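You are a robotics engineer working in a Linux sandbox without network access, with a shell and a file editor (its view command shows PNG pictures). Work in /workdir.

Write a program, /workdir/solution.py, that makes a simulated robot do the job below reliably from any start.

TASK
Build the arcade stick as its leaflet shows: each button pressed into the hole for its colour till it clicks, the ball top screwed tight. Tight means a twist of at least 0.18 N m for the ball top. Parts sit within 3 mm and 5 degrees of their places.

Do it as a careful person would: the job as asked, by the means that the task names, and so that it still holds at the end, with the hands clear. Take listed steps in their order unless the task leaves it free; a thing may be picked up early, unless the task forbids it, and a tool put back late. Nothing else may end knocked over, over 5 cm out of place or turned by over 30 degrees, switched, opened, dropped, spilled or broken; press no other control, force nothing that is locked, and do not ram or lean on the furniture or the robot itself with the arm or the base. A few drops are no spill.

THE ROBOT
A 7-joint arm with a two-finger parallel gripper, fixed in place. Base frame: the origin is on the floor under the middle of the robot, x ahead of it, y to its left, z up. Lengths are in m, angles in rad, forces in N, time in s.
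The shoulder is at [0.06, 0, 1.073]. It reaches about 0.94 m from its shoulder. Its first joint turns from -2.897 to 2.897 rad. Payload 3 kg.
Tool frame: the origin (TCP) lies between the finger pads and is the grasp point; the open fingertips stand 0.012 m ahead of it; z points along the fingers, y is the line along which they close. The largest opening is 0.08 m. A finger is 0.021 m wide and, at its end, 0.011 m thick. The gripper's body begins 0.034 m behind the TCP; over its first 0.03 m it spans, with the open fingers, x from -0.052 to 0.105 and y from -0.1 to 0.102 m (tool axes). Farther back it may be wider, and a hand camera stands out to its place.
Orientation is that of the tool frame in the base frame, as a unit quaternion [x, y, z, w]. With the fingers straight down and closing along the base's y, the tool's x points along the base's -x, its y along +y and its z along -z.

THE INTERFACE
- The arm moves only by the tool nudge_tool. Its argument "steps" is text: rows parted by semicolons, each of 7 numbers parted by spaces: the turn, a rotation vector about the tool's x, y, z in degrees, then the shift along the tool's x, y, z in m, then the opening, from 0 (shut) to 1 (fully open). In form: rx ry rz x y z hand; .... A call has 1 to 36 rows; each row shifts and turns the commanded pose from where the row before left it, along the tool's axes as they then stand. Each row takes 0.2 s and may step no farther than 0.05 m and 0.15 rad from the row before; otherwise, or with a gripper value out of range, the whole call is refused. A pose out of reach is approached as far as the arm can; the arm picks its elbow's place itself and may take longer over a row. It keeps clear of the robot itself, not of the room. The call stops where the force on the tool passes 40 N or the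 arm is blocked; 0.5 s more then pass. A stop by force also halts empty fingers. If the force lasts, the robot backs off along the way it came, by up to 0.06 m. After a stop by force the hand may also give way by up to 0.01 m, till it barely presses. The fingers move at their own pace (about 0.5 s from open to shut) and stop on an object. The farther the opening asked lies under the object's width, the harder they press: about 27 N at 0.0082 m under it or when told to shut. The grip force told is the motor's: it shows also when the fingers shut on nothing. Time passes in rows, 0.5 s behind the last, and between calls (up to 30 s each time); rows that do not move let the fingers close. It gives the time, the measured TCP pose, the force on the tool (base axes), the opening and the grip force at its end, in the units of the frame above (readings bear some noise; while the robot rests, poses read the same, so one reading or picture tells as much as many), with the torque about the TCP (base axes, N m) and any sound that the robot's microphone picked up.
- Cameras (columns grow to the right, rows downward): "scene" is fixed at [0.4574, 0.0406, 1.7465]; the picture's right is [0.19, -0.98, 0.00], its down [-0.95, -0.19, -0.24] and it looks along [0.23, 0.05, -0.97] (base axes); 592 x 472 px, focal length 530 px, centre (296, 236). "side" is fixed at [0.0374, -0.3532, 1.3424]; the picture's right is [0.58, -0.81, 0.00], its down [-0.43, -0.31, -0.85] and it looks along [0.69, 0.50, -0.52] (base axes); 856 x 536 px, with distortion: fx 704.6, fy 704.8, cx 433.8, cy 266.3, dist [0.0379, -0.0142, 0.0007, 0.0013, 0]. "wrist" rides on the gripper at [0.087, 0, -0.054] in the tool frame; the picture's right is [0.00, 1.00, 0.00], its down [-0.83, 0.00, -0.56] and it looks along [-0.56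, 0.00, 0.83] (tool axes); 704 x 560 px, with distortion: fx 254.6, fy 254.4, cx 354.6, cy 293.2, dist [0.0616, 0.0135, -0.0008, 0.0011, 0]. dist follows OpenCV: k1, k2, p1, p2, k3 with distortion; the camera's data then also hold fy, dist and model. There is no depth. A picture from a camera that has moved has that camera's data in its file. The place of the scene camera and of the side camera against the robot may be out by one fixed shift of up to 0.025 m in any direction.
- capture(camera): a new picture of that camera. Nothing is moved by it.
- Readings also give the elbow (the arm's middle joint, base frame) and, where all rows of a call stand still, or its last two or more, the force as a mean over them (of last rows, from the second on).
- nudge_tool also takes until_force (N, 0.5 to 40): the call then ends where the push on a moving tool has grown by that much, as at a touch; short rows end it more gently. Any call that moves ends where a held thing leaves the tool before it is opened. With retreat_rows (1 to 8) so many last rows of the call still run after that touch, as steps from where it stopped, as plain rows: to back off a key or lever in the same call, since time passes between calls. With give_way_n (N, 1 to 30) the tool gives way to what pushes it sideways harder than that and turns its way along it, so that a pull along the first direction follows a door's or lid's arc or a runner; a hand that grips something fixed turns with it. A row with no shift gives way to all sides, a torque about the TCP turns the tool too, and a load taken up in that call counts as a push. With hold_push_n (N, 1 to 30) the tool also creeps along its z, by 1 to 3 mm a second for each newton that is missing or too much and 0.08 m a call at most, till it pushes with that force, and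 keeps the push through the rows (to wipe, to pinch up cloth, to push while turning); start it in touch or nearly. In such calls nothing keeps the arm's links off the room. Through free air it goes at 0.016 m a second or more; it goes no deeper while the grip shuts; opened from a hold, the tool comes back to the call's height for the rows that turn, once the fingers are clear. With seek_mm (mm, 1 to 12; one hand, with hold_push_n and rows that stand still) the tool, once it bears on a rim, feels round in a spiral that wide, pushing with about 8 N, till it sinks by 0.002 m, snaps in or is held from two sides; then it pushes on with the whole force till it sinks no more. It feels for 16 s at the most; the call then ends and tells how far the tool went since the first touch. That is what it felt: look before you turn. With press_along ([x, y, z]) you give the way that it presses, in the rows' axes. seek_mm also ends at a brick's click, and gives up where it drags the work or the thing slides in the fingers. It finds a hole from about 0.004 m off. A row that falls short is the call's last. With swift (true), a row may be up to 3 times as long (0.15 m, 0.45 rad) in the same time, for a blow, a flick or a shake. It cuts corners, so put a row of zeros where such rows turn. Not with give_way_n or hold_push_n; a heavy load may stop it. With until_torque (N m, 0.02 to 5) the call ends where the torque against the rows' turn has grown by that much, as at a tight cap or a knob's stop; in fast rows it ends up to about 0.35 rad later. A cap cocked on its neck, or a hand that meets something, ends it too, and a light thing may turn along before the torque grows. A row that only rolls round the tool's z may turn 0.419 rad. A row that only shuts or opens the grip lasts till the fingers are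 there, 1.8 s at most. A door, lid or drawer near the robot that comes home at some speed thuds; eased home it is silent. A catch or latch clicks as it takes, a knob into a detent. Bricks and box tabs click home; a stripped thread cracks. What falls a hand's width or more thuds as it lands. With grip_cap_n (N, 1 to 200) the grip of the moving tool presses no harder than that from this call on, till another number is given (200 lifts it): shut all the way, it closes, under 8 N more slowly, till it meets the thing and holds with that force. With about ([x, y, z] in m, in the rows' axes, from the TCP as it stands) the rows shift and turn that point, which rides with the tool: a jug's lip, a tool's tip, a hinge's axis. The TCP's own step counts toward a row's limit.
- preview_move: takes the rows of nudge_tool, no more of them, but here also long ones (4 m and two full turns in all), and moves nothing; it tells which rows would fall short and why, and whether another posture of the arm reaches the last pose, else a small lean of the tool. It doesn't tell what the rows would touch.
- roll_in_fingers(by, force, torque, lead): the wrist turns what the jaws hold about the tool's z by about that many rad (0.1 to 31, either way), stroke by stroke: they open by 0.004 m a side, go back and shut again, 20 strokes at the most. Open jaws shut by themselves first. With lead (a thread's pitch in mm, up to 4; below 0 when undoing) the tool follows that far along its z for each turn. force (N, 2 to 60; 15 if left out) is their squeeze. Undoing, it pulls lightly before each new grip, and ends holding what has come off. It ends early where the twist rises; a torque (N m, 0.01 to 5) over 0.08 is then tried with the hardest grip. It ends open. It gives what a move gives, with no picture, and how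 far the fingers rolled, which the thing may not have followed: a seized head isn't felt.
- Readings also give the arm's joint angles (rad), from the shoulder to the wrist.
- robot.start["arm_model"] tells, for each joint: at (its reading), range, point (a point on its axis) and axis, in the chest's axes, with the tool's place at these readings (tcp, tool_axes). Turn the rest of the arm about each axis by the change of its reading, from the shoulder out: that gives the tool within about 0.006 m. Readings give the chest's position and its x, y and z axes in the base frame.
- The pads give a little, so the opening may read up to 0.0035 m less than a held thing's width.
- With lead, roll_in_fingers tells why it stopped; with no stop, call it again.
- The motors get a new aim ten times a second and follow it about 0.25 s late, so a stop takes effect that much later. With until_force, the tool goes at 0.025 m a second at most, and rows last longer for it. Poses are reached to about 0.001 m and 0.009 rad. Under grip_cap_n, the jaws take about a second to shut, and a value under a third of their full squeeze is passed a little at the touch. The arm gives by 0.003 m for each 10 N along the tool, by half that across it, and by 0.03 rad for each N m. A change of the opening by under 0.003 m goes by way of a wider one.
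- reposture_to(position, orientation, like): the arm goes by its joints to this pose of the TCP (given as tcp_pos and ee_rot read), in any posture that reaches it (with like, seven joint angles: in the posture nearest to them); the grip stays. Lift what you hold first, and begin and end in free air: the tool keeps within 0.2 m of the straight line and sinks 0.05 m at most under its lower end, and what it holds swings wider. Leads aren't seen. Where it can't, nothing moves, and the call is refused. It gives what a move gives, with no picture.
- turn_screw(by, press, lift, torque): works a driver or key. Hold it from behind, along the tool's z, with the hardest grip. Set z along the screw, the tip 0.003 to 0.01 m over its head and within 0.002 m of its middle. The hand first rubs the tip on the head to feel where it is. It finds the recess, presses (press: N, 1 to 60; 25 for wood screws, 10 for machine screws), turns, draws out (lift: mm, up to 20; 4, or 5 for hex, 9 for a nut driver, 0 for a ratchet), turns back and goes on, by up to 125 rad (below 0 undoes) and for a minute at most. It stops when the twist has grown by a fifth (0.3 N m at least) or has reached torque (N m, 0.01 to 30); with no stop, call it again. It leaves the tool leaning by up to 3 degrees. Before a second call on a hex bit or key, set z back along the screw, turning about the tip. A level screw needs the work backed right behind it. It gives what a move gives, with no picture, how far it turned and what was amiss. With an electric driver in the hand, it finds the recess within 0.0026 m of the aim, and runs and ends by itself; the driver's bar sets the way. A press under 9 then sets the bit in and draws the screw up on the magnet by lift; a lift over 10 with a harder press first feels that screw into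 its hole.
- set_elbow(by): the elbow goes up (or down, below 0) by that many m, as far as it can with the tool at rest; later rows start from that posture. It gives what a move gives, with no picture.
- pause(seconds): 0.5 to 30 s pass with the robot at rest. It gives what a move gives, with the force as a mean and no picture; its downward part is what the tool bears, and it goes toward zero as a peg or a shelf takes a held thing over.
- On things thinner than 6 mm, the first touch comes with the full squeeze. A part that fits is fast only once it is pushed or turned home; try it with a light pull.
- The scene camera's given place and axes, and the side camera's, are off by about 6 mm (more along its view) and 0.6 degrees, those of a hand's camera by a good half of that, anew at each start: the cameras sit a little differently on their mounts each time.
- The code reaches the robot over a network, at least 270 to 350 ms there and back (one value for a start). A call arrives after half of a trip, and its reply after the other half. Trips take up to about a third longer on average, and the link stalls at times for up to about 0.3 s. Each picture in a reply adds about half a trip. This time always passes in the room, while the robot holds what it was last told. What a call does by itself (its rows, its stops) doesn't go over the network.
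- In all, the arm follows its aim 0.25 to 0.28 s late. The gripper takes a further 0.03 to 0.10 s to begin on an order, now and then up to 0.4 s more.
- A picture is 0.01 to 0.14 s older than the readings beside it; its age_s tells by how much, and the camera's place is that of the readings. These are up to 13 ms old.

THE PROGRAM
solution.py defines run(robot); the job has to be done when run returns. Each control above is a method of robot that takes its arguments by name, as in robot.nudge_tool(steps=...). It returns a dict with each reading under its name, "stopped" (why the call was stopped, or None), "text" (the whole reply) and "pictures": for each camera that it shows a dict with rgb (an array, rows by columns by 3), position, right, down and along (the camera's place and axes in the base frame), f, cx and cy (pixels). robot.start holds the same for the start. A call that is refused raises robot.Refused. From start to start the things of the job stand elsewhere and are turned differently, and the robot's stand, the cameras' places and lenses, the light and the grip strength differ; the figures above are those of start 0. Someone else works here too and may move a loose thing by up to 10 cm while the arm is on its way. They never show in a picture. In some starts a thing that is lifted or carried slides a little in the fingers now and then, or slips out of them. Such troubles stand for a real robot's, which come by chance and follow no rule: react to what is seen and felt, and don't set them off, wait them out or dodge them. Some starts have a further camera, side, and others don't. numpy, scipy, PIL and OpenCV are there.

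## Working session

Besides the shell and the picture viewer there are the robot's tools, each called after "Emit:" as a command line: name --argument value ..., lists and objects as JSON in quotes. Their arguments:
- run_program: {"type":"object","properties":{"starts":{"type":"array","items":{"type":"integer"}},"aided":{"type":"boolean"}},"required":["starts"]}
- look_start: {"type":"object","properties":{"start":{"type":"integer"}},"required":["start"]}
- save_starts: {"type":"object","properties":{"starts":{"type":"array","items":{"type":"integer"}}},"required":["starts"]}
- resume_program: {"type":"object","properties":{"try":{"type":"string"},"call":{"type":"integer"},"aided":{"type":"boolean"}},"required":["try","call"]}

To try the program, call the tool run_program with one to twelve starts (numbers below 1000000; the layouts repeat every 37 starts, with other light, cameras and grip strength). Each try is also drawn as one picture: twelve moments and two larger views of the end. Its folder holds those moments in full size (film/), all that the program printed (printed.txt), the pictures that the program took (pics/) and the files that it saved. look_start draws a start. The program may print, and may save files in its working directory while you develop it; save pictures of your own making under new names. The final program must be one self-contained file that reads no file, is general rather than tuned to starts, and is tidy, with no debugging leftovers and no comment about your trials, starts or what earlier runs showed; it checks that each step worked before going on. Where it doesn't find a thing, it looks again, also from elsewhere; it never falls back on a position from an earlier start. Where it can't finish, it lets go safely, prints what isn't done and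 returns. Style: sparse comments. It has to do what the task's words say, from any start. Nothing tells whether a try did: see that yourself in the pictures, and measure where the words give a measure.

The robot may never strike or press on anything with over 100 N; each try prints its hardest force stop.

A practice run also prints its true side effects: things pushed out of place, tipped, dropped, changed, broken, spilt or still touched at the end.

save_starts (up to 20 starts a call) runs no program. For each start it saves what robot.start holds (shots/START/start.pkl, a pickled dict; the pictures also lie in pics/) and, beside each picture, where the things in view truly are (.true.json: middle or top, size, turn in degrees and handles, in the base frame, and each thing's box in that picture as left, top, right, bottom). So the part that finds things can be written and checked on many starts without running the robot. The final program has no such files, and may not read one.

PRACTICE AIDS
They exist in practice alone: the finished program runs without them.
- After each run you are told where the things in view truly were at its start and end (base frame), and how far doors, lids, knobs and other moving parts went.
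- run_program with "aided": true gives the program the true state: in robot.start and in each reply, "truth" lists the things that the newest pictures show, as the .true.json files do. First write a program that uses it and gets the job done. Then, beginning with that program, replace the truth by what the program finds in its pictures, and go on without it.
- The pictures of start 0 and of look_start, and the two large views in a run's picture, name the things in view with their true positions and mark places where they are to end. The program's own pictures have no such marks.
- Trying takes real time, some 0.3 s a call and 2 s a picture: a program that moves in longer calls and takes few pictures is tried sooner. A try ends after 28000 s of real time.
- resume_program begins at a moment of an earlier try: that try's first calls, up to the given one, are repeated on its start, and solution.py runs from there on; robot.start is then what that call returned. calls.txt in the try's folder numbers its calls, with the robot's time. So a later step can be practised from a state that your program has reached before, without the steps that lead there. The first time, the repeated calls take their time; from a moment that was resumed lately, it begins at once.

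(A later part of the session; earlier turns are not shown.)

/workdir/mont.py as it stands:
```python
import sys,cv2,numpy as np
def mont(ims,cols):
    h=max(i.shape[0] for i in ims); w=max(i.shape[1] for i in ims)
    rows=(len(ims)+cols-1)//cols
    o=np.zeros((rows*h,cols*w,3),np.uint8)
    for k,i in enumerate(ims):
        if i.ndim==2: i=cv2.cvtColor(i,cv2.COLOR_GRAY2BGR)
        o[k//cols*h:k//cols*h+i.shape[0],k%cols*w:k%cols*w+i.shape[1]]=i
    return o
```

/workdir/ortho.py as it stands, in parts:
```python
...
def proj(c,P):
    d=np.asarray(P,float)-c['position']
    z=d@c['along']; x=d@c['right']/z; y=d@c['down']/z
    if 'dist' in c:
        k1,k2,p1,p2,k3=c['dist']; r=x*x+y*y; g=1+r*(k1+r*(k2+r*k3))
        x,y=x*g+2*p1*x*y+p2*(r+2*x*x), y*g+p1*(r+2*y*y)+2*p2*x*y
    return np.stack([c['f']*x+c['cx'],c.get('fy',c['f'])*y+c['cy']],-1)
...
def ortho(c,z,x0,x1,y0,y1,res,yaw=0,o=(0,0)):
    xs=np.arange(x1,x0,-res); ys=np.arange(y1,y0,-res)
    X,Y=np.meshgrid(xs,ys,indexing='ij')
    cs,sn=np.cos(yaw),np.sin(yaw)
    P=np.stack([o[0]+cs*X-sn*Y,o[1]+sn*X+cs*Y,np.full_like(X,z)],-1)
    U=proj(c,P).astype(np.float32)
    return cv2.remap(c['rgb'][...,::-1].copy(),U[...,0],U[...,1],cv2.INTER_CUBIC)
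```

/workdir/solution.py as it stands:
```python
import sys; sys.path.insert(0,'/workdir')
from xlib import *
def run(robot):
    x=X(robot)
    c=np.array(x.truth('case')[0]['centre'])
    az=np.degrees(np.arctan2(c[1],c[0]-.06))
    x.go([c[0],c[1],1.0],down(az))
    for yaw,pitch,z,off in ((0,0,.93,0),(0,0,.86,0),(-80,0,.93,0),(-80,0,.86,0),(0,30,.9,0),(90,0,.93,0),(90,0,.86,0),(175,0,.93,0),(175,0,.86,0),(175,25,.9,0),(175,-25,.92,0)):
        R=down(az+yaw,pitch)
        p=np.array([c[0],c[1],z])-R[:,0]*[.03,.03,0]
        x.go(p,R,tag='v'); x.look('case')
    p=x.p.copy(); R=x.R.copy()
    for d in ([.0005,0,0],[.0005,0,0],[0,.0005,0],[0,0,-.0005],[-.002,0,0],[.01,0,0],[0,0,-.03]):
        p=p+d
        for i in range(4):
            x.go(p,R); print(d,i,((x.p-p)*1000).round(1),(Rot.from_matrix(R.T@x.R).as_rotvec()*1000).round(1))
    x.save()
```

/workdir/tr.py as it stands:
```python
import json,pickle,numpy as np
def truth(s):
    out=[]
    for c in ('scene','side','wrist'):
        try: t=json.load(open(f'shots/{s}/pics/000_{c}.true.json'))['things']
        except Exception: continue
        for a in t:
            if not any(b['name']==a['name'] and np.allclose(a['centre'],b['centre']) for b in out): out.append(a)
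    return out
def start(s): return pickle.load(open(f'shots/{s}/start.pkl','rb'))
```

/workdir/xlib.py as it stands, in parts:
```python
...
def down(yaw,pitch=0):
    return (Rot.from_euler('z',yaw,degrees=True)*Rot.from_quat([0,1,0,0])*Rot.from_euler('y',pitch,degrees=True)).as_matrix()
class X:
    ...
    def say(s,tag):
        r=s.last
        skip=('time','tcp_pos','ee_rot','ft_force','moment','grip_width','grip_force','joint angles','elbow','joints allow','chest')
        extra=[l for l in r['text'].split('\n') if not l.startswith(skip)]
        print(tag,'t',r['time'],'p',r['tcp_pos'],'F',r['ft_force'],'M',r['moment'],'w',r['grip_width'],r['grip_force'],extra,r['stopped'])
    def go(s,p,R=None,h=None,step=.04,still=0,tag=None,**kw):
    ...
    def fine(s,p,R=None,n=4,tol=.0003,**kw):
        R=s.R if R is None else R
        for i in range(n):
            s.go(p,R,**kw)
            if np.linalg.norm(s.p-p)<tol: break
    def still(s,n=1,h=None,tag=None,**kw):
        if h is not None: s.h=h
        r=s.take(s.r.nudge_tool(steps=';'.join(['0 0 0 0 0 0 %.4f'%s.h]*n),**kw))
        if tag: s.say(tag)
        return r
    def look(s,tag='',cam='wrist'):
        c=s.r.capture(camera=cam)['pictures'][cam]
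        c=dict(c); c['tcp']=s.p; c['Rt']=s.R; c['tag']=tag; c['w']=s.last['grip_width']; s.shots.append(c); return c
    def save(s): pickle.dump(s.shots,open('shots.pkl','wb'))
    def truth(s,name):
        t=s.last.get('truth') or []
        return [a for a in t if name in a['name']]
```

Emit:
run_program --starts '[4,11]' --aided true

```text
start 4: the program ran to its end; ended at 60 s after 51 calls; force stops 0; side effects: none; picture: runs/004_start4/film.png
truly, at the start (base frame, m): arcade stick case middle [0.441, 0.195, 0.786], turned -89.0 degrees; shaft sleeve middle [0.682, 0.452, 0.754], turned 176.0 degrees; dust washer middle [0.618, 0.435, 0.763], turned -90.0 degrees; arcade button middle [0.47, 0.472, 0.753], turned 133.0 degrees; arcade button middle [0.378, 0.39, 0.753], turned 105.0 degrees; arcade button middle [0.693, 0.392, 0.753], turned -167.0 degrees; arcade button middle [0.352, 0.479, 0.753], turned -84.0 degrees; arcade button middle [0.412, 0.526, 0.753], turned -88.0 degrees; arcade button middle [0.673, 0.226, 0.753], turned 126.0 degrees; arcade button middle [0.538, 0.48, 0.753], turned -6.0 degrees; arcade button middle [0.451, 0.401, 0.753], turned -101.0 degrees; small start button middle [0.351, 0.565, 0.753], turned 21.0 degrees; ball top middle [0.409, 0.598, 0.756], turned 118.0 degrees
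truly, at the end (base frame, m): arcade stick case middle [0.441, 0.195, 0.786], turned -89.0 degrees; shaft sleeve middle [0.682, 0.452, 0.754], turned 176.0 degrees; dust washer middle [0.618, 0.435, 0.763], turned -90.0 degrees; arcade button middle [0.47, 0.472, 0.753], turned 133.0 degrees; arcade button middle [0.378, 0.39, 0.753], turned 105.0 degrees; arcade button middle [0.693, 0.392, 0.753], turned -167.0 degrees; arcade button middle [0.352, 0.479, 0.753], turned -84.0 degrees; arcade button middle [0.412, 0.526, 0.753], turned -88.0 degrees; arcade button middle [0.673, 0.226, 0.753], turned 126.0 degrees; arcade button middle [0.538, 0.48, 0.753], turned -6.0 degrees; arcade button middle [0.451, 0.401, 0.753], turned -101.0 degrees; small start button middle [0.351, 0.565, 0.753], turned 21.0 degrees; ball top middle [0.409, 0.598, 0.756], turned 118.0 degrees; thumb nut middle [0.375, -0.03, 0.762], turned -90.0 degrees; memory stick middle [0.498, -0.031, 0.769], turned -90.0 degrees; thumb nut middle [0.375, -0.066, 0.762], turned -90.0 degrees
v t 3.8 p [0.4678, 0.2076, 0.9308] F [0.5, 0.8, 0.7] M [0.02, 0.03, 0.0] w 0.0799 0.0 [] None
v t 5.4 p [0.4661, 0.209, 0.8588] F [0.5, -0.8, 0.0] M [0.03, 0.04, 0.01] w 0.0799 0.0 [] None
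v t 8.7 p [0.4612, 0.1755, 0.9309] F [-0.4, 1.3, -0.2] M [-0.02, 0.01, 0.0] w 0.0799 0.0 [] None
v t 10.5 p [0.4603, 0.1688, 0.8609] F [0.2, 0.1, 0.2] M [-0.06, 0.0, 0.0] w 0.0799 0.0 [] None
v t 14.2 p [0.4644, 0.2077, 0.8991] F [-0.4, 0.7, 0.4] M [-0.01, 0.08, 0.04] w 0.0799 0.0 [] None
v t 17.9 p [0.4239, 0.2211, 0.9295] F [-0.3, -0.2, 0.1] M [0.0, 0.01, -0.02] w 0.0799 0.2 [] None
v t 19.6 p [0.4286, 0.2203, 0.8603] F [0.5, -1.3, 0.0] M [0.03, 0.01, 0.01] w 0.0799 0.1 [] None
v t 23.1 p [0.413, 0.1837, 0.9288] F [0.5, -0.6, -0.4] M [-0.02, -0.01, -0.01] w 0.0799 0.0 [] None
v t 24.9 p [0.4163, 0.1848, 0.8633] F [-0.4, -0.2, 0.3] M [0.0, 0.0, 0.03] w 0.0799 0.0 [] None
v t 27.4 p [0.4143, 0.186, 0.8984] F [-0.2, 0.7, -0.1] M [-0.01, 0.02, 0.01] w 0.0799 0.1 [] None
v t 31.2 p [0.4147, 0.1834, 0.9193] F [0.1, -0.6, 0.4] M [0.03, -0.02, -0.03] w 0.0799 0.1 [] None
[0.0005, 0, 0] 0 [ 0.8 -0.4  0. ] [-1.9  1.5  2.4]
[0.0005, 0, 0] 1 [-0.5 -0.2 -1.3] [-1.9  1.5  2.4]
[0.0005, 0, 0] 2 [ 0.6 -0.4  0.7] [ 3.4 -5.9  0.9]
[0.0005, 0, 0] 3 [-0.6  1.1 -0.5] [ 4.6  6.9 -1. ]
[0.0005, 0, 0] 0 [-0.2  0.3  0.1] [-1.9  1.5  2.4]
[0.0005, 0, 0] 1 [-0.2  0.  -0.1] [-0.3 -8.2 -8.8]
[0.0005, 0, 0] 2 [-0.3 -0.5  0. ] [-1.9  1.5  2.4]
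[0.0005, 0, 0] 3 [-0.3 -0.5 -0.1] [-1.9  1.5  2.4]
[0, 0.0005, 0] 0 [-0.1  0.2  0.3] [-1.9  1.5  2.4]
[0, 0.0005, 0] 1 [ 0.5 -0.4  0.9] [ 5.7 -0.7 -3.3]
[0, 0.0005, 0] 2 [-1.   1.3 -0.7] [ 3.8 -1.1 -2.8]
[0, 0.0005, 0] 3 [ 0.8 -0.4  1.1] [-5.7  0.7  3.3]
[0, 0, -0.0005] 0 [ 0.4  0.2 -0.6] [2.3 0.3 1.5]
[0, 0, -0.0005] 1 [ 0.  -0.7 -0.5] [ 1.9  0.4 -0.4]
[0, 0, -0.0005] 2 [0.5 0.5 0.6] [ 1.9  0.4 -0.4]
[0, 0, -0.0005] 3 [ 0.1 -0.7 -0.5] [2.3 0.3 1.5]
[-0.002, 0, 0] 0 [-0.6 -0.1  0.6] [-10.7  -6.2  -6.5]
[-0.002, 0, 0] 1 [-0.5 -0.2 -0.5] [ 1.9  0.4 -0.4]
[-0.002, 0, 0] 2 [ 0.2  0.4 -0.4] [ 1.9  0.4 -0.4]
[-0.002, 0, 0] 3 [ 0.2  0.4 -0.4] [ 1.9  0.4 -0.4]
[0.01, 0, 0] 0 [-1.7 -0.4 -1.2] [-2.5  5.7  3. ]
[0.01, 0, 0] 1 [1.  0.1 1.5] [ 1.9  0.4 -0.4]
[0.01, 0, 0] 2 [0.9 0.1 0.2] [ 1.9  0.4 -0.4]
[0.01, 0, 0] 3 [0.  0.6 0.1] [-6.6 -5.9  3.1]
[0, 0, -0.03] 0 [ 1.5 -1.6  0.4] [ 0.3 -2.3 -0.5]
[0, 0, -0.03] 1 [-1.   0.7  0. ] [ 1.9  0.4 -0.4]
[0, 0, -0.03] 2 [-0.4  0.2 -0.3] [2.3 0.3 1.5]
[0, 0, -0.03] 3 [-0.3  0.2 -0.3] [ 1.9  0.4 -0.4]

start 11: the program ran to its end; ended at 61 s after 51 calls; force stops 0; side effects: none; picture: runs/004_start11/film.png
truly, at the start (base frame, m): arcade stick case middle [0.525, 0.182, 0.786], turned -90.0 degrees; shaft sleeve middle [0.483, 0.371, 0.754], turned -154.0 degrees; dust washer middle [0.677, 0.386, 0.763], turned -92.0 degrees; arcade button middle [0.498, 0.463, 0.753], turned 38.0 degrees; arcade button middle [0.408, 0.371, 0.753], turned 113.0 degrees; arcade button middle [0.509, 0.528, 0.753], turned -91.0 degrees; arcade button middle [0.567, 0.475, 0.753], turned 18.0 degrees; arcade button middle [0.431, 0.44, 0.753], turned -135.0 degrees; arcade button middle [0.374, 0.197, 0.753], turned -60.0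 degrees; arcade button middle [0.401, 0.525, 0.753], turned 28.0 degrees; arcade button middle [0.686, 0.172, 0.753], turned 169.0 degrees; small start button middle [0.59, 0.397, 0.753], turned -4.0 degrees; ball top middle [0.668, 0.552, 0.756], turned 114.0 degrees
truly, at the end (base frame, m): arcade stick case middle [0.541, 0.116, 0.786], turned -92.0 degrees; shaft sleeve middle [0.483, 0.371, 0.754], turned -154.0 degrees; dust washer middle [0.677, 0.386, 0.763], turned -92.0 degrees; arcade button middle [0.498, 0.463, 0.753], turned 38.0 degrees; arcade button middle [0.408, 0.371, 0.753], turned 113.0 degrees; arcade button middle [0.509, 0.528, 0.753], turned -91.0 degrees; arcade button middle [0.567, 0.475, 0.753], turned 18.0 degrees; arcade button middle [0.431, 0.44, 0.753], turned -135.0 degrees; arcade button middle [0.374, 0.197, 0.753], turned -60.0 degrees; arcade button middle [0.401, 0.525, 0.753], turned 28.0 degrees; arcade button middle [0.686, 0.172, 0.753], turned 169.0 degrees; small start button middle [0.59, 0.397, 0.753], turned -4.0 degrees; ball top middle [0.668, 0.552, 0.756], turned 114.0 degrees; memory stick middle [0.548, -0.081, 0.769], turned -90.0 degrees; thumb nut middle [0.425, -0.08, 0.762], turned -90.0 degrees; peg stand middle [0.677, 0.391, 0.753], turned -92.0 degrees
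v t 4.3 p [0.5522, 0.1914, 0.9306] F [0.1, 0.0, -0.3] M [-0.01, 0.0, 0.0] w 0.0801 0.1 [] None
v t 6.0 p [0.5539, 0.1942, 0.8608] F [1.2, 0.3, 0.8] M [0.0, 0.03, 0.01] w 0.0801 0.0 [] None
v t 9.4 p [0.5417, 0.1565, 0.9301] F [0.4, -0.2, -0.6] M [0.0, 0.02, 0.01] w 0.0801 0.0 [] None
v t 11.2 p [0.5407, 0.1562, 0.8583] F [0.6, 0.0, -0.4] M [-0.02, -0.03, -0.01] w 0.0801 0.0 [] None
v t 14.8 p [0.5487, 0.1906, 0.9017] F [0.0, 0.1, 0.4] M [0.03, -0.02, 0.01] w 0.0801 0.1 [] None
v t 18.6 p [0.5152, 0.2095, 0.9308] F [-0.2, -0.5, 0.0] M [-0.02, 0.0, -0.02] w 0.0801 0.1 [] None
v t 20.3 p [0.5158, 0.2117, 0.8581] F [0.4, 0.4, 0.1] M [-0.03, -0.01, 0.01] w 0.0801 0.0 [] None
v t 23.8 p [0.4937, 0.1725, 0.9313] F [-0.1, 0.2, -0.8] M [0.04, -0.06, -0.01] w 0.0801 0.0 [] None
v t 25.5 p [0.4968, 0.1723, 0.8606] F [-0.6, -0.5, 0.3] M [0.01, -0.02, 0.0] w 0.0801 0.2 [] None
v t 27.9 p [0.4989, 0.1753, 0.899] F [-0.5, -0.6, -0.3] M [0.04, 0.0, -0.01] w 0.0801 0.1 [] None
v t 31.0 p [0.4987, 0.1752, 0.9205] F [0.5, -0.4, -0.9] M [0.0, -0.02, -0.04] w 0.0801 0.1 [] None
[0.0005, 0, 0] 0 [ 0.3  0.5 -0.4] [0. 0. 0.]
[0.0005, 0, 0] 1 [-0.6 -1.  -0.2] [-0.3  1.9  0.1]
[0.0005, 0, 0] 2 [0.2 0.5 0.7] [-1.9 -0.3  0.4]
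[0.0005, 0, 0] 3 [-0.8  0.2 -0.2] [-0.3  1.9  0.1]
[0.0005, 0, 0] 0 [ 0.4 -1.  -0.2] [0. 0. 0.]
[0.0005, 0, 0] 1 [ 0.   0.4 -0.1] [-2.2  1.6  0.5]
[0.0005, 0, 0] 2 [-0.1 -0.3  0.1] [ 4.6 -1.4  1. ]
[0.0005, 0, 0] 3 [-0.1 -0.3  0. ] [ 4.6 -1.4  1. ]
[0, 0.0005, 0] 0 [0.5 0.3 0.3] [-4.2 -4.7 -3.4]
[0, 0.0005, 0] 1 [ 0.2 -0.1 -0.1] [-0.9  5.8  0.2]
[0, 0.0005, 0] 2 [ 0.1 -0.1 -0.4] [ 3.9 -1.9  7.2]
[0, 0.0005, 0] 3 [ 0.1  0.  -0.3] [ 0.2 -2.4 -0.4]
[0, 0, -0.0005] 0 [ 0.1 -0.1  0.2] [ 0.2 -2.4 -0.4]
[0, 0, -0.0005] 1 [0.1 0.  0.4] [-3.2  5.6 -1.3]
[0, 0, -0.0005] 2 [-0.8 -0.1 -0.1] [ 0.2 -2.4 -0.4]
[0, 0, -0.0005] 3 [ 0.5 -0.2 -0.2] [ 0.2 -2.4 -0.4]
[-0.002, 0, 0] 0 [0.  0.7 0.4] [-3.2  5.6 -1.3]
[-0.002, 0, 0] 1 [-0.7 -0.3  0. ] [ 7.5 -1.2 -4. ]
[-0.002, 0, 0] 2 [ 0.3 -0.4  0. ] [ 0.2 -2.4 -0.4]
[-0.002, 0, 0] 3 [ 0.4 -0.4  0.2] [ 2.4 -4.  -0.8]
[0.01, 0, 0] 0 [ 0.   0.9 -1. ] [-6.2  4.9  3.4]
[0.01, 0, 0] 1 [0.1 0.2 0.3] [-0.9  5.8  0.2]
[0.01, 0, 0] 2 [0.1 0.  0.3] [ 2.1 -2.1 -0.8]
[0.01, 0, 0] 3 [-0.1 -0.1  0.3] [ 2.1 -2.1 -0.8]
[0, 0, -0.03] 0 [-0.5 -0.5  0.7] [ 0.2 -2.4 -0.4]
[0, 0, -0.03] 1 [-0.1 -0.5 -0.6] [-1.9 -0.3  0.4]
[0, 0, -0.03] 2 [-0.3  0.6 -0.5] [-2.  -0.7  0.1]
[0, 0, -0.03] 3 [0.9 0.6 0.6] [-1.9 -0.3  0.4]
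```

```bash
cd /workdir
ls runs/004_start4; python3 -c "
from ortho import *
from scipy.spatial.transform import Rotation as Rot
for s in (0,1,2,3,4,11,37):
    d=start(s); c=d['pictures']['wrist']; R=Rot.from_quat(d['ee_rot']).as_matrix()
    print(s,(R.T@(c['position']-d['tcp_pos'])).round(4),(R.T@c['right']).round(4),(R.T@c['along']).round(4),c['f'],c['cx'],c['cy'],c['dist'])
S=pickle.load(open('runs/004_start4/shots.pkl','rb'))
for c in S: print((c['Rt'].T@(c['position']-c['tcp'])).round(4))
ims=[]
for k in (1,3,6,8):
    ims.append(ortho(S[k],.79,-.11,.11,-.155,.155,.0004,np.radians(1),(.441,.195)))
cv2.imwrite('v/b.png',mont(ims,2))
"
```

```text
calls.txt
film
film.png
pics
printed.txt
shots.pkl
solution.py
0 [ 0.0859  0.0002 -0.0524] [2.0e-04 1.0e+00 1.8e-03] [-0.5624 -0.0013  0.8269] 254.6 354.6 293.2 [ 0.0616  0.0135 -0.0008  0.0011  0.    ]
1 [ 0.0863 -0.0004 -0.0525] [6.0e-04 1.0e+00 1.1e-03] [-5.632e-01 -5.000e-04  8.264e-01] 254.6 354.6 293.2 [ 0.0616  0.0135 -0.0008  0.0011  0.    ]
2 [ 0.0867  0.0006 -0.0519] [2.e-04 1.e+00 8.e-04] [-5.622e-01 -5.000e-04  8.270e-01] 254.6 354.6 293.2 [ 0.0616  0.0135 -0.0008  0.0011  0.    ]
3 [ 0.0865 -0.0003 -0.0521] [-1.2e-03  1.0e+00  5.0e-04] [-0.5618 -0.0011  0.8273] 254.6 354.6 293.2 [ 0.0616  0.0135 -0.0008  0.0011  0.    ]
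4 [ 0.0868 -0.0005 -0.0524] [-0.0014  1.      0.    ] [-5.632e-01 -7.000e-04  8.264e-01] 254.6 354.6 293.2 [ 0.0616  0.0135 -0.0008  0.0011  0.    ]
11 [ 0.086   0.0002 -0.0523] [9.e-04 1.e+00 9.e-04] [-5.627e-01 -3.000e-04  8.267e-01] 254.6 354.6 293.2 [ 0.0616  0.0135 -0.0008  0.0011  0.    ]
37 [ 0.0864 -0.0006 -0.0519] [7.e-04 1.e+00 5.e-04] [-5.624e-01 -1.000e-04  8.269e-01] 254.6 354.6 293.2 [ 0.0616  0.0135 -0.0008  0.0011  0.    ]
[ 0.0868  0.0003 -0.0513]
[ 0.0863 -0.0006 -0.0522]
[ 0.0858 -0.0011 -0.0518]
[ 0.086  -0.0005 -0.0519]
[ 0.0867 -0.0005 -0.0524]
[ 0.0872  0.0004 -0.0523]
[ 0.0872  0.0003 -0.0522]
[ 0.0864  0.0008 -0.0519]
[ 0.0862 -0.0001 -0.0527]
[ 0.0856  0.0003 -0.0523]
[ 0.0871  0.0004 -0.0524]
```

View /workdir/v/b.png

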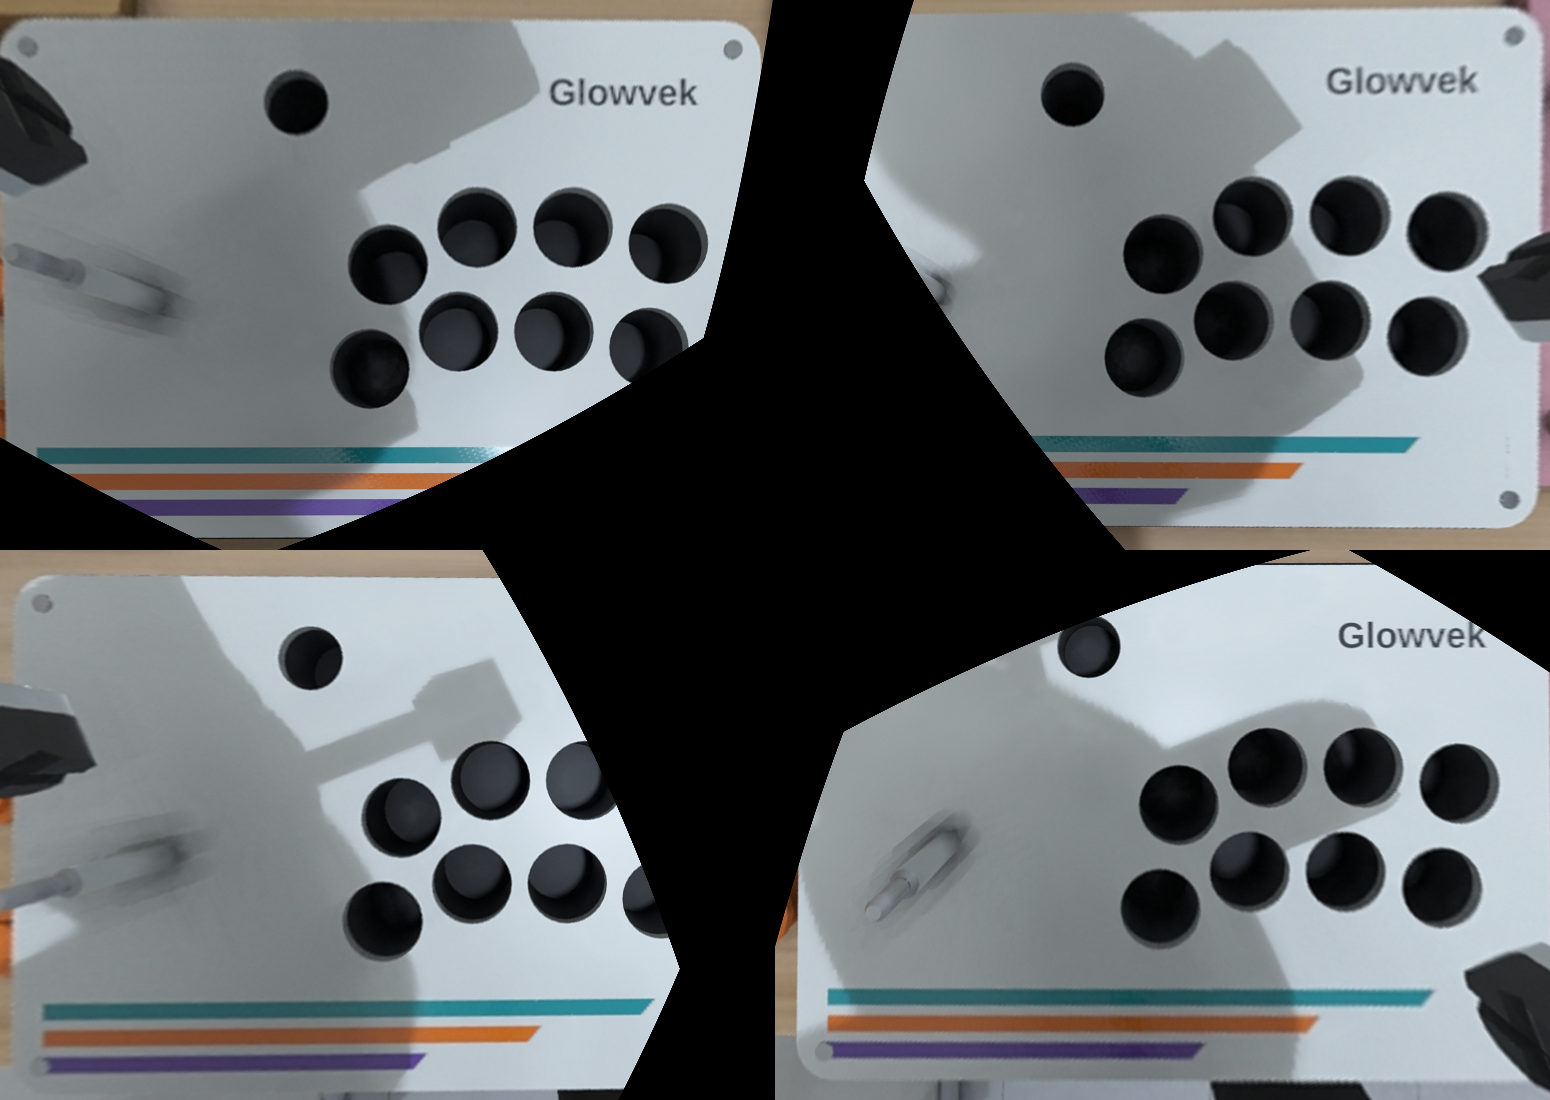

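```bash
cd /workdir; cat > ba.py <<'E'
from ortho import *
from scipy.spatial.transform import Rotation as Rot
from scipy.optimize import least_squares
from scipy.ndimage import map_coordinates, gaussian_filter
H0=np.array([(-.032,.066),(.002,.005),(.036,.019),(.071,.019),(.107,.013),(-.0045,-.034),(.0285,-.02),(.064,-.02),(.1,-.026)])
def adj(c,x):
    B=np.stack([c['right'],c['down'],c['along']],1); U,_,V=np.linalg.svd(B); B=U@V
    d=dict(c); d['position']=c['position']+B@x[:3]; B=B@Rot.from_rotvec(x[3:6]).as_matrix()
    d['right'],d['down'],d['along']=B.T; return d
def world(q,P):
    cs,sn=np.cos(q[2]),np.sin(q[2]); P=np.asarray(P)
    return np.stack([q[0]+cs*P[...,0]-sn*P[...,1],q[1]+sn*P[...,0]+cs*P[...,1],q[3]+(P[...,2] if P.shape[-1]>2 else 0*P[...,0])],-1)
A=np.linspace(0,2*np.pi,32,endpoint=False); CS=np.stack([np.cos(A),np.sin(A)],1)
def rings(H,r): return (H[:,None]+np.r_[r[0],[r[1]]*8][:,None,None]*CS).reshape(-1,2)
def edges(g,U,N,L):
    t=np.arange(-L,L+.01,.25); S=U[:,None]+t[None,:,None]*N[:,None]
    v=map_coordinates(g,[S[...,1],S[...,0]],order=1,mode='nearest'); d=v[:,4:]-v[:,:-4]; k=d.argmax(1); i=np.arange(len(U))
    w=np.maximum(d-.6*d[i,k][:,None],0)*(abs(np.arange(d.shape[1])-k[:,None])<8)
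    off=(w*t[2:-2]).sum(1)/np.maximum(w.sum(1),1e-9)
    ok=(d[i,k]>12)&(k>0)&(k<d.shape[1]-1)&(U[:,0]>8)&(U[:,0]<696)&(U[:,1]>8)&(U[:,1]<360)
    return U+off[:,None]*N,ok
def ba(S,q0,H=H0,free=True,pose=lambda c:c):
    x=np.r_[q0,np.zeros(6),.012,.015,H.ravel()]
    S=[pose(c) for c in S]
    for L in (12,8,5,3,2.5):
        obs=[]
        for c in S:
            g=gaussian_filter(c['rgb'].mean(2),.5); cc=adj(c,x[4:10]); Hh=x[12:].reshape(-1,2)
            U=proj(cc,world(x,rings(Hh,x[10:12]))); T=U.reshape(9,32,2); T=(np.roll(T,-1,1)-np.roll(T,1,1)).reshape(-1,2)
            N=np.stack([T[:,1],-T[:,0]],1); N/=np.linalg.norm(N,axis=1)[:,None]
            N*=np.sign(((proj(cc,world(x,rings(Hh,x[10:12]+.001)))-U)*N).sum(1))[:,None]
            E,ok=edges(g,U,N,L); obs.append((E,N,ok))
        def res(x,sep=False):
            P=world(x,rings(x[12:].reshape(-1,2),x[10:12]))
            r=[((proj(adj(c,x[4:10]),P)-E)*N).sum(1)[ok] for c,(E,N,ok) in zip(S,obs)]
            if sep: return r
            d=(x[12:].reshape(-1,2)-H)
            return np.r_[np.concatenate(r),x[4:7]/.01,x[7:10]/.02,d.ravel()/(.003 if free and L<10 else 1e-6),d.mean(0)/1e-6,(d[3,1]-d[2,1]+d[7,1]-d[6,1])/1e-6]
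        x=least_squares(res,x,loss='soft_l1',f_scale=.7,x_scale=.001).x
    r=res(x,True)
    return x,[round(float(np.median(abs(a))),2) for a in r],obs,S
if __name__=='__main__':
    np.set_printoptions(suppress=True,precision=2,linewidth=150)
    S=pickle.load(open('runs/004_start4/shots.pkl','rb'))
    def fromtcp(c):
        d=dict(c); R=c['Rt']; d['position']=c['tcp']+R@[.0864,0,-.0522]; d['right']=R[:,1]; d['along']=R@[-.5625,0,.8268]; d['down']=R@[-.8268,0,-.5625]; return d
    for pose in (lambda c:c,fromtcp):
        x,r,obs,S2=ba(S,[.441,.195,np.radians(-89),.784],pose=pose)
        print(x[:2]*1000,np.degrees(x[2]),x[3]*1000,x[4:10]*1000,x[10:12]*1000,r); print(x[12:].reshape(-1,2).T*1000)
        P=world(x,rings(x[12:].reshape(-1,2),x[10:12]))
        for c,(E,N,ok) in zip(S2,obs):
            f=lambda d:((proj(adj(c,x[4:10]),P+d)-E)*N).sum(1)[ok]
            o=least_squares(f,np.zeros(3),loss='soft_l1',f_scale=.5,x_scale=.001); print(o.x*1000,np.median(abs(o.fun)).round(2),ok.sum())
E
python3 ba.py
```

```text
[441.76 194.29] -89.44548354923734 793.4386351829344 [-3.38  2.37  6.65 11.11 -2.29  8.58] [11.81 14.79] [0.1, 0.22, 0.19, 0.26, 0.13, 0.23, 0.21, 0.2, 0.14, 0.17, 0.12]
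[[-31.55   2.16  35.45  71.17 106.94  -4.8   28.47  64.23  99.93]
 [ 64.66   5.09  18.99  18.99  13.08 -33.63 -19.73 -19.74 -25.7 ]]
[ 0.04 -0.05  0.02] 0.11 288
[ 0.11  0.05 -0.01] 0.16 262
[-0.16 -0.11 -0.11] 0.17 288
[-0.23  0.08  0.07] 0.1 243
[-0.06 -0.05 -0.18] 0.11 256
[0.07 0.2  0.2 ] 0.11 253
[-0.09 -0.09 -0.07] 0.14 225
[ 0.14 -0.11 -0.07] 0.14 288
[ 0.06 -0.05  0.04] 0.1 279
[-0.07  0.03 -0.04] 0.15 263
[0.1  0.12 0.23] 0.1 256
[441.68 194.78] -89.45572912818861 795.1528525404079 [-3.64  3.9   5.18 15.21 -1.24 10.19] [11.83 14.8 ] [0.88, 0.44, 0.63, 0.16, 0.25, 0.48, 0.39, 0.2, 0.48, 0.19, 0.17]
[[-31.81   2.12  35.41  71.21 107.23  -4.83  28.46  64.24  99.98]
 [ 64.8    5.07  19.    19.03  13.04 -33.67 -19.77 -19.79 -25.71]]
[ 0.14 -0.82  0.34] 0.12 270
[-0.21 -0.12 -0.13] 0.17 262
[ 0.04  0.57 -0.37] 0.16 288
[0.02 0.11 0.03] 0.13 241
[ 0.26 -0.17 -0.82] 0.11 256
[0.09 0.41 0.1 ] 0.15 249
[0.01 0.25 0.  ] 0.19 222
[-0.02 -0.05  0.03] 0.2 288
[-0.05 -0.56 -0.27] 0.11 270
[ 0.14 -0.16 -0.25] 0.13 262
[0.06 0.07 0.26] 0.15 256
```

```bash
cd /workdir
cat > solution.py <<'E'
import sys; sys.path.insert(0,'/workdir')
from xlib import *
from ba import ba, world
def run(robot):
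    np.set_printoptions(suppress=True,precision=2,linewidth=150)
    x=X(robot)
    T=robot.start['truth']
    cs=[a for a in T if 'case' in a['name']][0]; c=np.array(cs['centre'])
    az=np.degrees(np.arctan2(c[1],c[0]-.06))
    x.go([c[0],c[1],1.0],down(az))
    for yaw,pitch,z,off in ((0,0,.95,(0,0)),(0,0,.87,(0,0)),(0,0,.9,(.05,.0)),(0,0,.9,(.03,-.12)),(0,0,.9,(-.03,.06)),(0,35,.9,(0,0)),(90,0,.9,(0,0)),(175,0,.9,(0,0)),(175,-30,.93,(0,0))):
        R=down(az+yaw,pitch)
        p=np.array([c[0]+off[0],c[1]+off[1],z])-R[:,0]*[.03,.03,0]
        x.go(p,R,still=1); x.look('case')
    q,r,_,_=ba(x.shots,[c[0],c[1],np.radians(cs['yaw']),.794]); print(q[:2]*1000,np.degrees(q[2]),q[3:12]*1000,r); H=q[12:].reshape(-1,2); print(H.T*1000)
    R=down(az)
    p=world(q,[-.04,-.02,.06]); x.go(p,R,h=0,still=2)
    x.go(p-[0,0,.035],R,still=1,tag='above')
    x.go(p-[0,0,.06],R,step=.001,until_force=3,tag='panel'); x.still(3,tag='rest')
    x.go(p,R,tag='up')
    b=np.array([a for a in T if a['name']=='arcade button'][7]['centre'])
    R=down(0)
    x.go([b[0],b[1],.86],R,h=.65); x.go([b[0],b[1],.80],R,still=1); x.look('button')
    x.fine([b[0],b[1],.7645],R,still=1); x.say('at'); x.look('at')
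    x.still(1,h=0,tag='shut'); x.look('shut')
    x.go([b[0],b[1],.86],R,tag='lift')
    h=world(q,np.r_[H[2],0]); print('hole',h*1000)
    x.go([h[0],h[1],.86],R); x.look('over')
    x.fine(h+[0,0,.029],R,still=1); x.say('near'); x.look('near')
    for i in range(10):
        r=x.go([h[0],h[1],x.p[2]-.002],R,step=.001,until_force=8,still=0,tag='in%d'%i)
        if r['stopped']: break
    x.look('in'); x.look('in','side')
    x.still(2,h=.55,tag='open'); x.look('open')
    x.go(h+[0,0,.05],R); x.still(1,h=0); x.look('above'); x.look('','side'); print(x.truth('arcade button'))
    x.go(h+[0,0,.018],R,step=.002,until_force=3,tag='touch')
    for i in range(16):
        r=x.go([h[0],h[1],x.p[2]-.0015],R,step=.001,tag='press%d'%i)
        if abs(r['ft_force'][2])>30: break
    x.go(h+[0,0,.06],R); x.look('done'); x.look('','side'); print(x.truth('arcade button'))
    x.save()
E
cat > show.py <<'E'
import sys,glob,pickle
from mont import *
def last(s): return sorted(glob.glob(f'runs/*_start{s}'))[-1]
if __name__=='__main__':
    S=pickle.load(open(last(sys.argv[1])+'/shots.pkl','rb')); a,b=int(sys.argv[2]),int(sys.argv[3])
    x0,y0,x1,y1=map(int,sys.argv[4].split(',')) if len(sys.argv)>4 else (235,250,475,490)
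    ims=[]
    for c in S[a:b]:
        if c['rgb'].shape[0]!=560: continue
        i=cv2.resize(c['rgb'][y0:y1,x0:x1,::-1],None,fx=400/(x1-x0),fy=400/(x1-x0),interpolation=cv2.INTER_CUBIC); cv2.putText(i,c['tag'],(5,20),0,.7,(0,0,255),2); ims.append(i)
    cv2.imwrite('v/a.png',mont(ims,4))
E
```

```text
(no output)
```

Emit:
run_program --starts '[4]' --aided true

```text
start 4: the program ran to its end; ended at 93 s after 69 calls; force stops 0; side effects: none; picture: runs/005_start4/film.png
truly, at the start (base frame, m): arcade stick case middle [0.441, 0.195, 0.786], turned -89.0 degrees; shaft sleeve middle [0.682, 0.452, 0.754], turned 176.0 degrees; dust washer middle [0.618, 0.435, 0.763], turned -90.0 degrees; arcade button middle [0.47, 0.472, 0.753], turned 133.0 degrees; arcade button middle [0.378, 0.39, 0.753], turned 105.0 degrees; arcade button middle [0.693, 0.392, 0.753], turned -167.0 degrees; arcade button middle [0.352, 0.479, 0.753], turned -84.0 degrees; arcade button middle [0.412, 0.526, 0.753], turned -88.0 degrees; arcade button middle [0.673, 0.226, 0.753], turned 126.0 degrees; arcade button middle [0.538, 0.48, 0.753], turned -6.0 degrees; arcade button middle [0.451, 0.401, 0.753], turned -101.0 degrees; small start button middle [0.351, 0.565, 0.753], turned 21.0 degrees; ball top middle [0.409, 0.598, 0.756], turned 118.0 degrees
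truly, at the end (base frame, m): arcade stick case middle [0.441, 0.195, 0.786], turned -89.0 degrees; shaft sleeve middle [0.682, 0.452, 0.754], turned 176.0 degrees; dust washer middle [0.618, 0.435, 0.763], turned -90.0 degrees; arcade button middle [0.47, 0.472, 0.753], turned 133.0 degrees; arcade button middle [0.378, 0.39, 0.753], turned 105.0 degrees; arcade button middle [0.693, 0.392, 0.753], turned -167.0 degrees; arcade button middle [0.352, 0.479, 0.753], turned -84.0 degrees; arcade button middle [0.412, 0.526, 0.753], turned -88.0 degrees; arcade button middle [0.673, 0.226, 0.753], turned 126.0 degrees; arcade button middle [0.538, 0.48, 0.753], turned -6.0 degrees; arcade button middle [0.461, 0.159, 0.789], turned -101.0 degrees; small start button middle [0.351, 0.565, 0.753], turned 21.0 degrees; ball top middle [0.409, 0.598, 0.756], turned 118.0 degrees; memory stick middle [0.498, -0.031, 0.769], turned -90.0 degrees; thumb nut middle [0.375, -0.03, 0.762], turned -90.0 degrees; thumb nut middle [0.375, -0.066, 0.762], turned -90.0 degrees
6.0, 'tilt': 0, 'foot_top_z': [0.74, 0.766]}, {'name': 'arcade button', 'centre': [0.461, 0.159, 0.79], 'size': [0.033, 0.033, 0.026], 'yaw': -101.0, 'tilt': 0, 'foot_top_z': [0.777, 0.803]}]
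touch t 82.4 p [0.4632, 0.1596, 0.8146] F [-0.6, -0.8, -0.1] M [0.01, 0.0, 0.01] w 0.0001 20.8 ['heard: snap', "stopped in row 16: the force on the tool changed by as much as was asked; the commanded pose now lies on the row's line, as far along as the tool got"] stopped in row 16: the force on the tool changed by as much as was asked; the commanded pose now lies on the row's line, as far along as the tool got
press0 t 83.8 p [0.4608, 0.1585, 0.814] F [1.0, -0.9, 5.1] M [-0.01, 0.07, 0.04] w 0.0001 21.2 [] None
press1 t 85.0 p [0.461, 0.1586, 0.814] F [-4.7, -0.7, 8.2] M [0.05, 0.03, 0.02] w 0.0001 21.3 [] None
press2 t 86.2 p [0.4611, 0.1587, 0.814] F [-6.0, -4.1, 15.5] M [-0.05, 0.02, -0.02] w 0.0001 21.0 [] None
press3 t 87.4 p [0.461, 0.1587, 0.8139] F [-4.5, -3.6, 18.5] M [-0.04, 0.09, 0.06] w 0.0001 20.8 [] None
press4 t 88.7 p [0.4611, 0.1584, 0.8139] F [-5.7, -4.3, 21.2] M [-0.02, 0.09, 0.05] w 0.0001 21.0 [] None
press5 t 89.9 p [0.4614, 0.1584, 0.8141] F [-8.0, -8.9, 28.8] M [-0.11, 0.08, 0.1] w 0.0001 21.2 [] None
press6 t 91.1 p [0.4615, 0.1585, 0.8141] F [-9.5, -12.5, 33.0] M [-0.2, 0.14, -0.07] w 0.0001 21.3 [] None
[{'name': 'arcade button', 'centre': [0.47, 0.472, 0.753], 'size': [0.033, 0.033, 0.026], 'yaw': 133.0, 'tilt': 0, 'foot_top_z': [0.74, 0.766]}, {'name': 'arcade button', 'centre': [0.378, 0.39, 0.753], 'size': [0.033, 0.033, 0.026], 'yaw': 105.0, 'tilt': 0, 'foot_top_z': [0.74, 0.766]}, {'name': 'arcade button', 'centre': [0.693, 0.392, 0.753], 'size': [0.033, 0.033, 0.026], 'yaw': -167.0, 'tilt': 0, 'foot_top_z': [0.74, 0.766]}, {'name': 'arcade button', 'centre': [0.352, 0.479, 0.753], 'size': [0.033, 0.033, 0.026], 'yaw': -84.0, 'tilt': 0, 'foot_top_z': [0.74, 0.766]}, {'name': 'arcade button', 'centre': [0.412, 0.526, 0.753], 'size': [0.033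, 0.033, 0.026], 'yaw': -88.0, 'tilt': 0, 'foot_top_z': [0.74, 0.766]}, {'name': 'arcade button', 'centre': [0.673, 0.226, 0.753], 'size': [0.033, 0.033, 0.026], 'yaw': 126.0, 'tilt': 0, 'foot_top_z': [0.74, 0.766]}, {'name': 'arcade button', 'centre': [0.538, 0.48, 0.753], 'size': [0.033, 0.033, 0.026], 'yaw': -6.0, 'tilt': 0, 'foot_top_z': [0.74, 0.766]}, {'name': 'arcade button', 'centre': [0.461, 0.159, 0.789], 'size': [0.033, 0.033, 0.026], 'yaw': -101.0, 'tilt': 0, 'foot_top_z': [0.776, 0.802]}]
```

```bash
cd /workdir; cut -c1-230 runs/005_start4/printed.txt | head -32; python3 show.py 4 9 30
```

```text
[441.79 194.07] -89.26187547506417 [792.9   -3.58   2.45   6.13  11.79  -0.7    6.07  11.85  14.91] [0.16, 0.12, 0.13, 0.11, 0.11, 0.14, 0.13, 0.18, 0.13]
[[-32.05   1.89  35.39  71.4  107.38  -5.09  28.38  64.38 100.31]
 [ 65.16   5.1   19.09  19.1   13.11 -33.89 -19.88 -19.89 -25.9 ]]
above t 34.8 p [0.421, 0.2333, 0.8174] F [-0.2, 0.1, 0.4] M [0.0, -0.01, -0.02] w 0.0 19.2 [] None
panel t 38.5 p [0.4212, 0.2311, 0.8062] F [-0.7, 1.1, 1.5] M [0.0, -0.02, -0.02] w 0.0 19.0 ["stopped in row 14: the force on the tool changed by as much as was asked; the commanded pose now lies on the row's line, as far along as
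rest t 39.9 p [0.4214, 0.2311, 0.8062] F [-0.2, 0.5, 0.3] M [0.0, -0.02, 0.0] w 0.0 19.2 ['mean force: [-0.16, 0.09, 0.42]'] None
up t 41.1 p [0.422, 0.2328, 0.8539] F [0.2, 0.1, -0.1] M [0.02, 0.0, -0.01] w 0.0 19.3 [] None
at t 48.4 p [0.4511, 0.4012, 0.7645] F [-0.9, 0.4, -0.3] M [-0.02, -0.02, -0.02] w 0.0518 0.0 [] None
shut t 50.0 p [0.451, 0.4012, 0.7645] F [-0.4, -0.1, 0.0] M [-0.02, -0.02, -0.02] w 0.0315 27.0 ['mean force: [-0.04, -0.05, 0.22]'] None
lift t 51.9 p [0.4499, 0.3995, 0.8611] F [0.2, 0.2, -0.8] M [-0.02, 0.02, 0.0] w 0.0315 26.7 [] None
hole [461.34 158.92 792.9 ]
near t 59.4 p [0.4611, 0.1595, 0.8226] F [0.7, 0.6, -0.1] M [-0.01, -0.02, -0.01] w 0.0315 27.0 [] None
in0 t 61.2 p [0.461, 0.1582, 0.8207] F [0.0, 0.3, -0.4] M [0.0, 0.0, -0.04] w 0.0315 26.6 [] None
in1 t 62.6 p [0.4608, 0.1582, 0.8192] F [0.2, 0.3, 0.1] M [-0.02, -0.01, -0.02] w 0.0315 26.7 [] None
in2 t 64.0 p [0.4621, 0.1587, 0.8167] F [0.1, 0.0, -0.2] M [-0.02, -0.02, -0.02] w 0.0315 27.2 [] None
in3 t 65.5 p [0.461, 0.1592, 0.8144] F [-1.2, -0.1, -0.1] M [-0.02, 0.02, -0.02] w 0.0315 27.1 [] None
in4 t 66.9 p [0.4607, 0.1582, 0.8117] F [-0.6, 1.4, -0.5] M [-0.01, -0.04, 0.02] w 0.0315 26.8 [] None
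in5 t 68.3 p [0.461, 0.1593, 0.8094] F [-1.1, -0.5, 0.0] M [0.02, 0.0, 0.03] w 0.0315 26.9 [] None
in6 t 69.7 p [0.4617, 0.1592, 0.808] F [-0.6, 1.1, -0.9] M [0.02, 0.03, 0.0] w 0.0315 26.4 [] None
in7 t 71.1 p [0.4619, 0.1594, 0.8067] F [0.4, -0.3, -0.6] M [-0.03, -0.01, 0.0] w 0.0315 27.6 [] None
in8 t 72.5 p [0.4618, 0.1595, 0.8062] F [-0.2, -0.4, 0.5] M [-0.04, 0.01, 0.0] w 0.0315 26.5 ["stopped in row 3: the force on the tool changed by as much as was asked; the commanded pose now lies on the row's line, as far along as
open t 74.8 p [0.4619, 0.1595, 0.8062] F [-0.2, -0.5, 0.2] M [0.0, 0.0, 0.0] w 0.0442 0.0 ['mean force: [-0.05, 0.02, 0.03]'] None
[{'name': 'arcade button', 'centre': [0.47, 0.472, 0.753], 'size': [0.033, 0.033, 0.026], 'yaw': 133.0, 'tilt': 0, 'foot_top_z': [0.74, 0.766]}, {'name': 'arcade button', 'centre': [0.378, 0.39, 0.753], 'size': [0.033, 0.033, 0.02
touch t 82.4 p [0.4632, 0.1596, 0.8146] F [-0.6, -0.8, -0.1] M [0.01, 0.0, 0.01] w 0.0001 20.8 ['heard: snap', "stopped in row 16: the force on the tool changed by as much as was asked; the commanded pose now lies on the row's lin
press0 t 83.8 p [0.4608, 0.1585, 0.814] F [1.0, -0.9, 5.1] M [-0.01, 0.07, 0.04] w 0.0001 21.2 [] None
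press1 t 85.0 p [0.461, 0.1586, 0.814] F [-4.7, -0.7, 8.2] M [0.05, 0.03, 0.02] w 0.0001 21.3 [] None
press2 t 86.2 p [0.4611, 0.1587, 0.814] F [-6.0, -4.1, 15.5] M [-0.05, 0.02, -0.02] w 0.0001 21.0 [] None
press3 t 87.4 p [0.461, 0.1587, 0.8139] F [-4.5, -3.6, 18.5] M [-0.04, 0.09, 0.06] w 0.0001 20.8 [] None
press4 t 88.7 p [0.4611, 0.1584, 0.8139] F [-5.7, -4.3, 21.2] M [-0.02, 0.09, 0.05] w 0.0001 21.0 [] None
press5 t 89.9 p [0.4614, 0.1584, 0.8141] F [-8.0, -8.9, 28.8] M [-0.11, 0.08, 0.1] w 0.0001 21.2 [] None
press6 t 91.1 p [0.4615, 0.1585, 0.8141] F [-9.5, -12.5, 33.0] M [-0.2, 0.14, -0.07] w 0.0001 21.3 [] None
[{'name': 'arcade button', 'centre': [0.47, 0.472, 0.753], 'size': [0.033, 0.033, 0.026], 'yaw': 133.0, 'tilt': 0, 'foot_top_z': [0.74, 0.766]}, {'name': 'arcade button', 'centre': [0.378, 0.39, 0.753], 'size': [0.033, 0.033, 0.02
```

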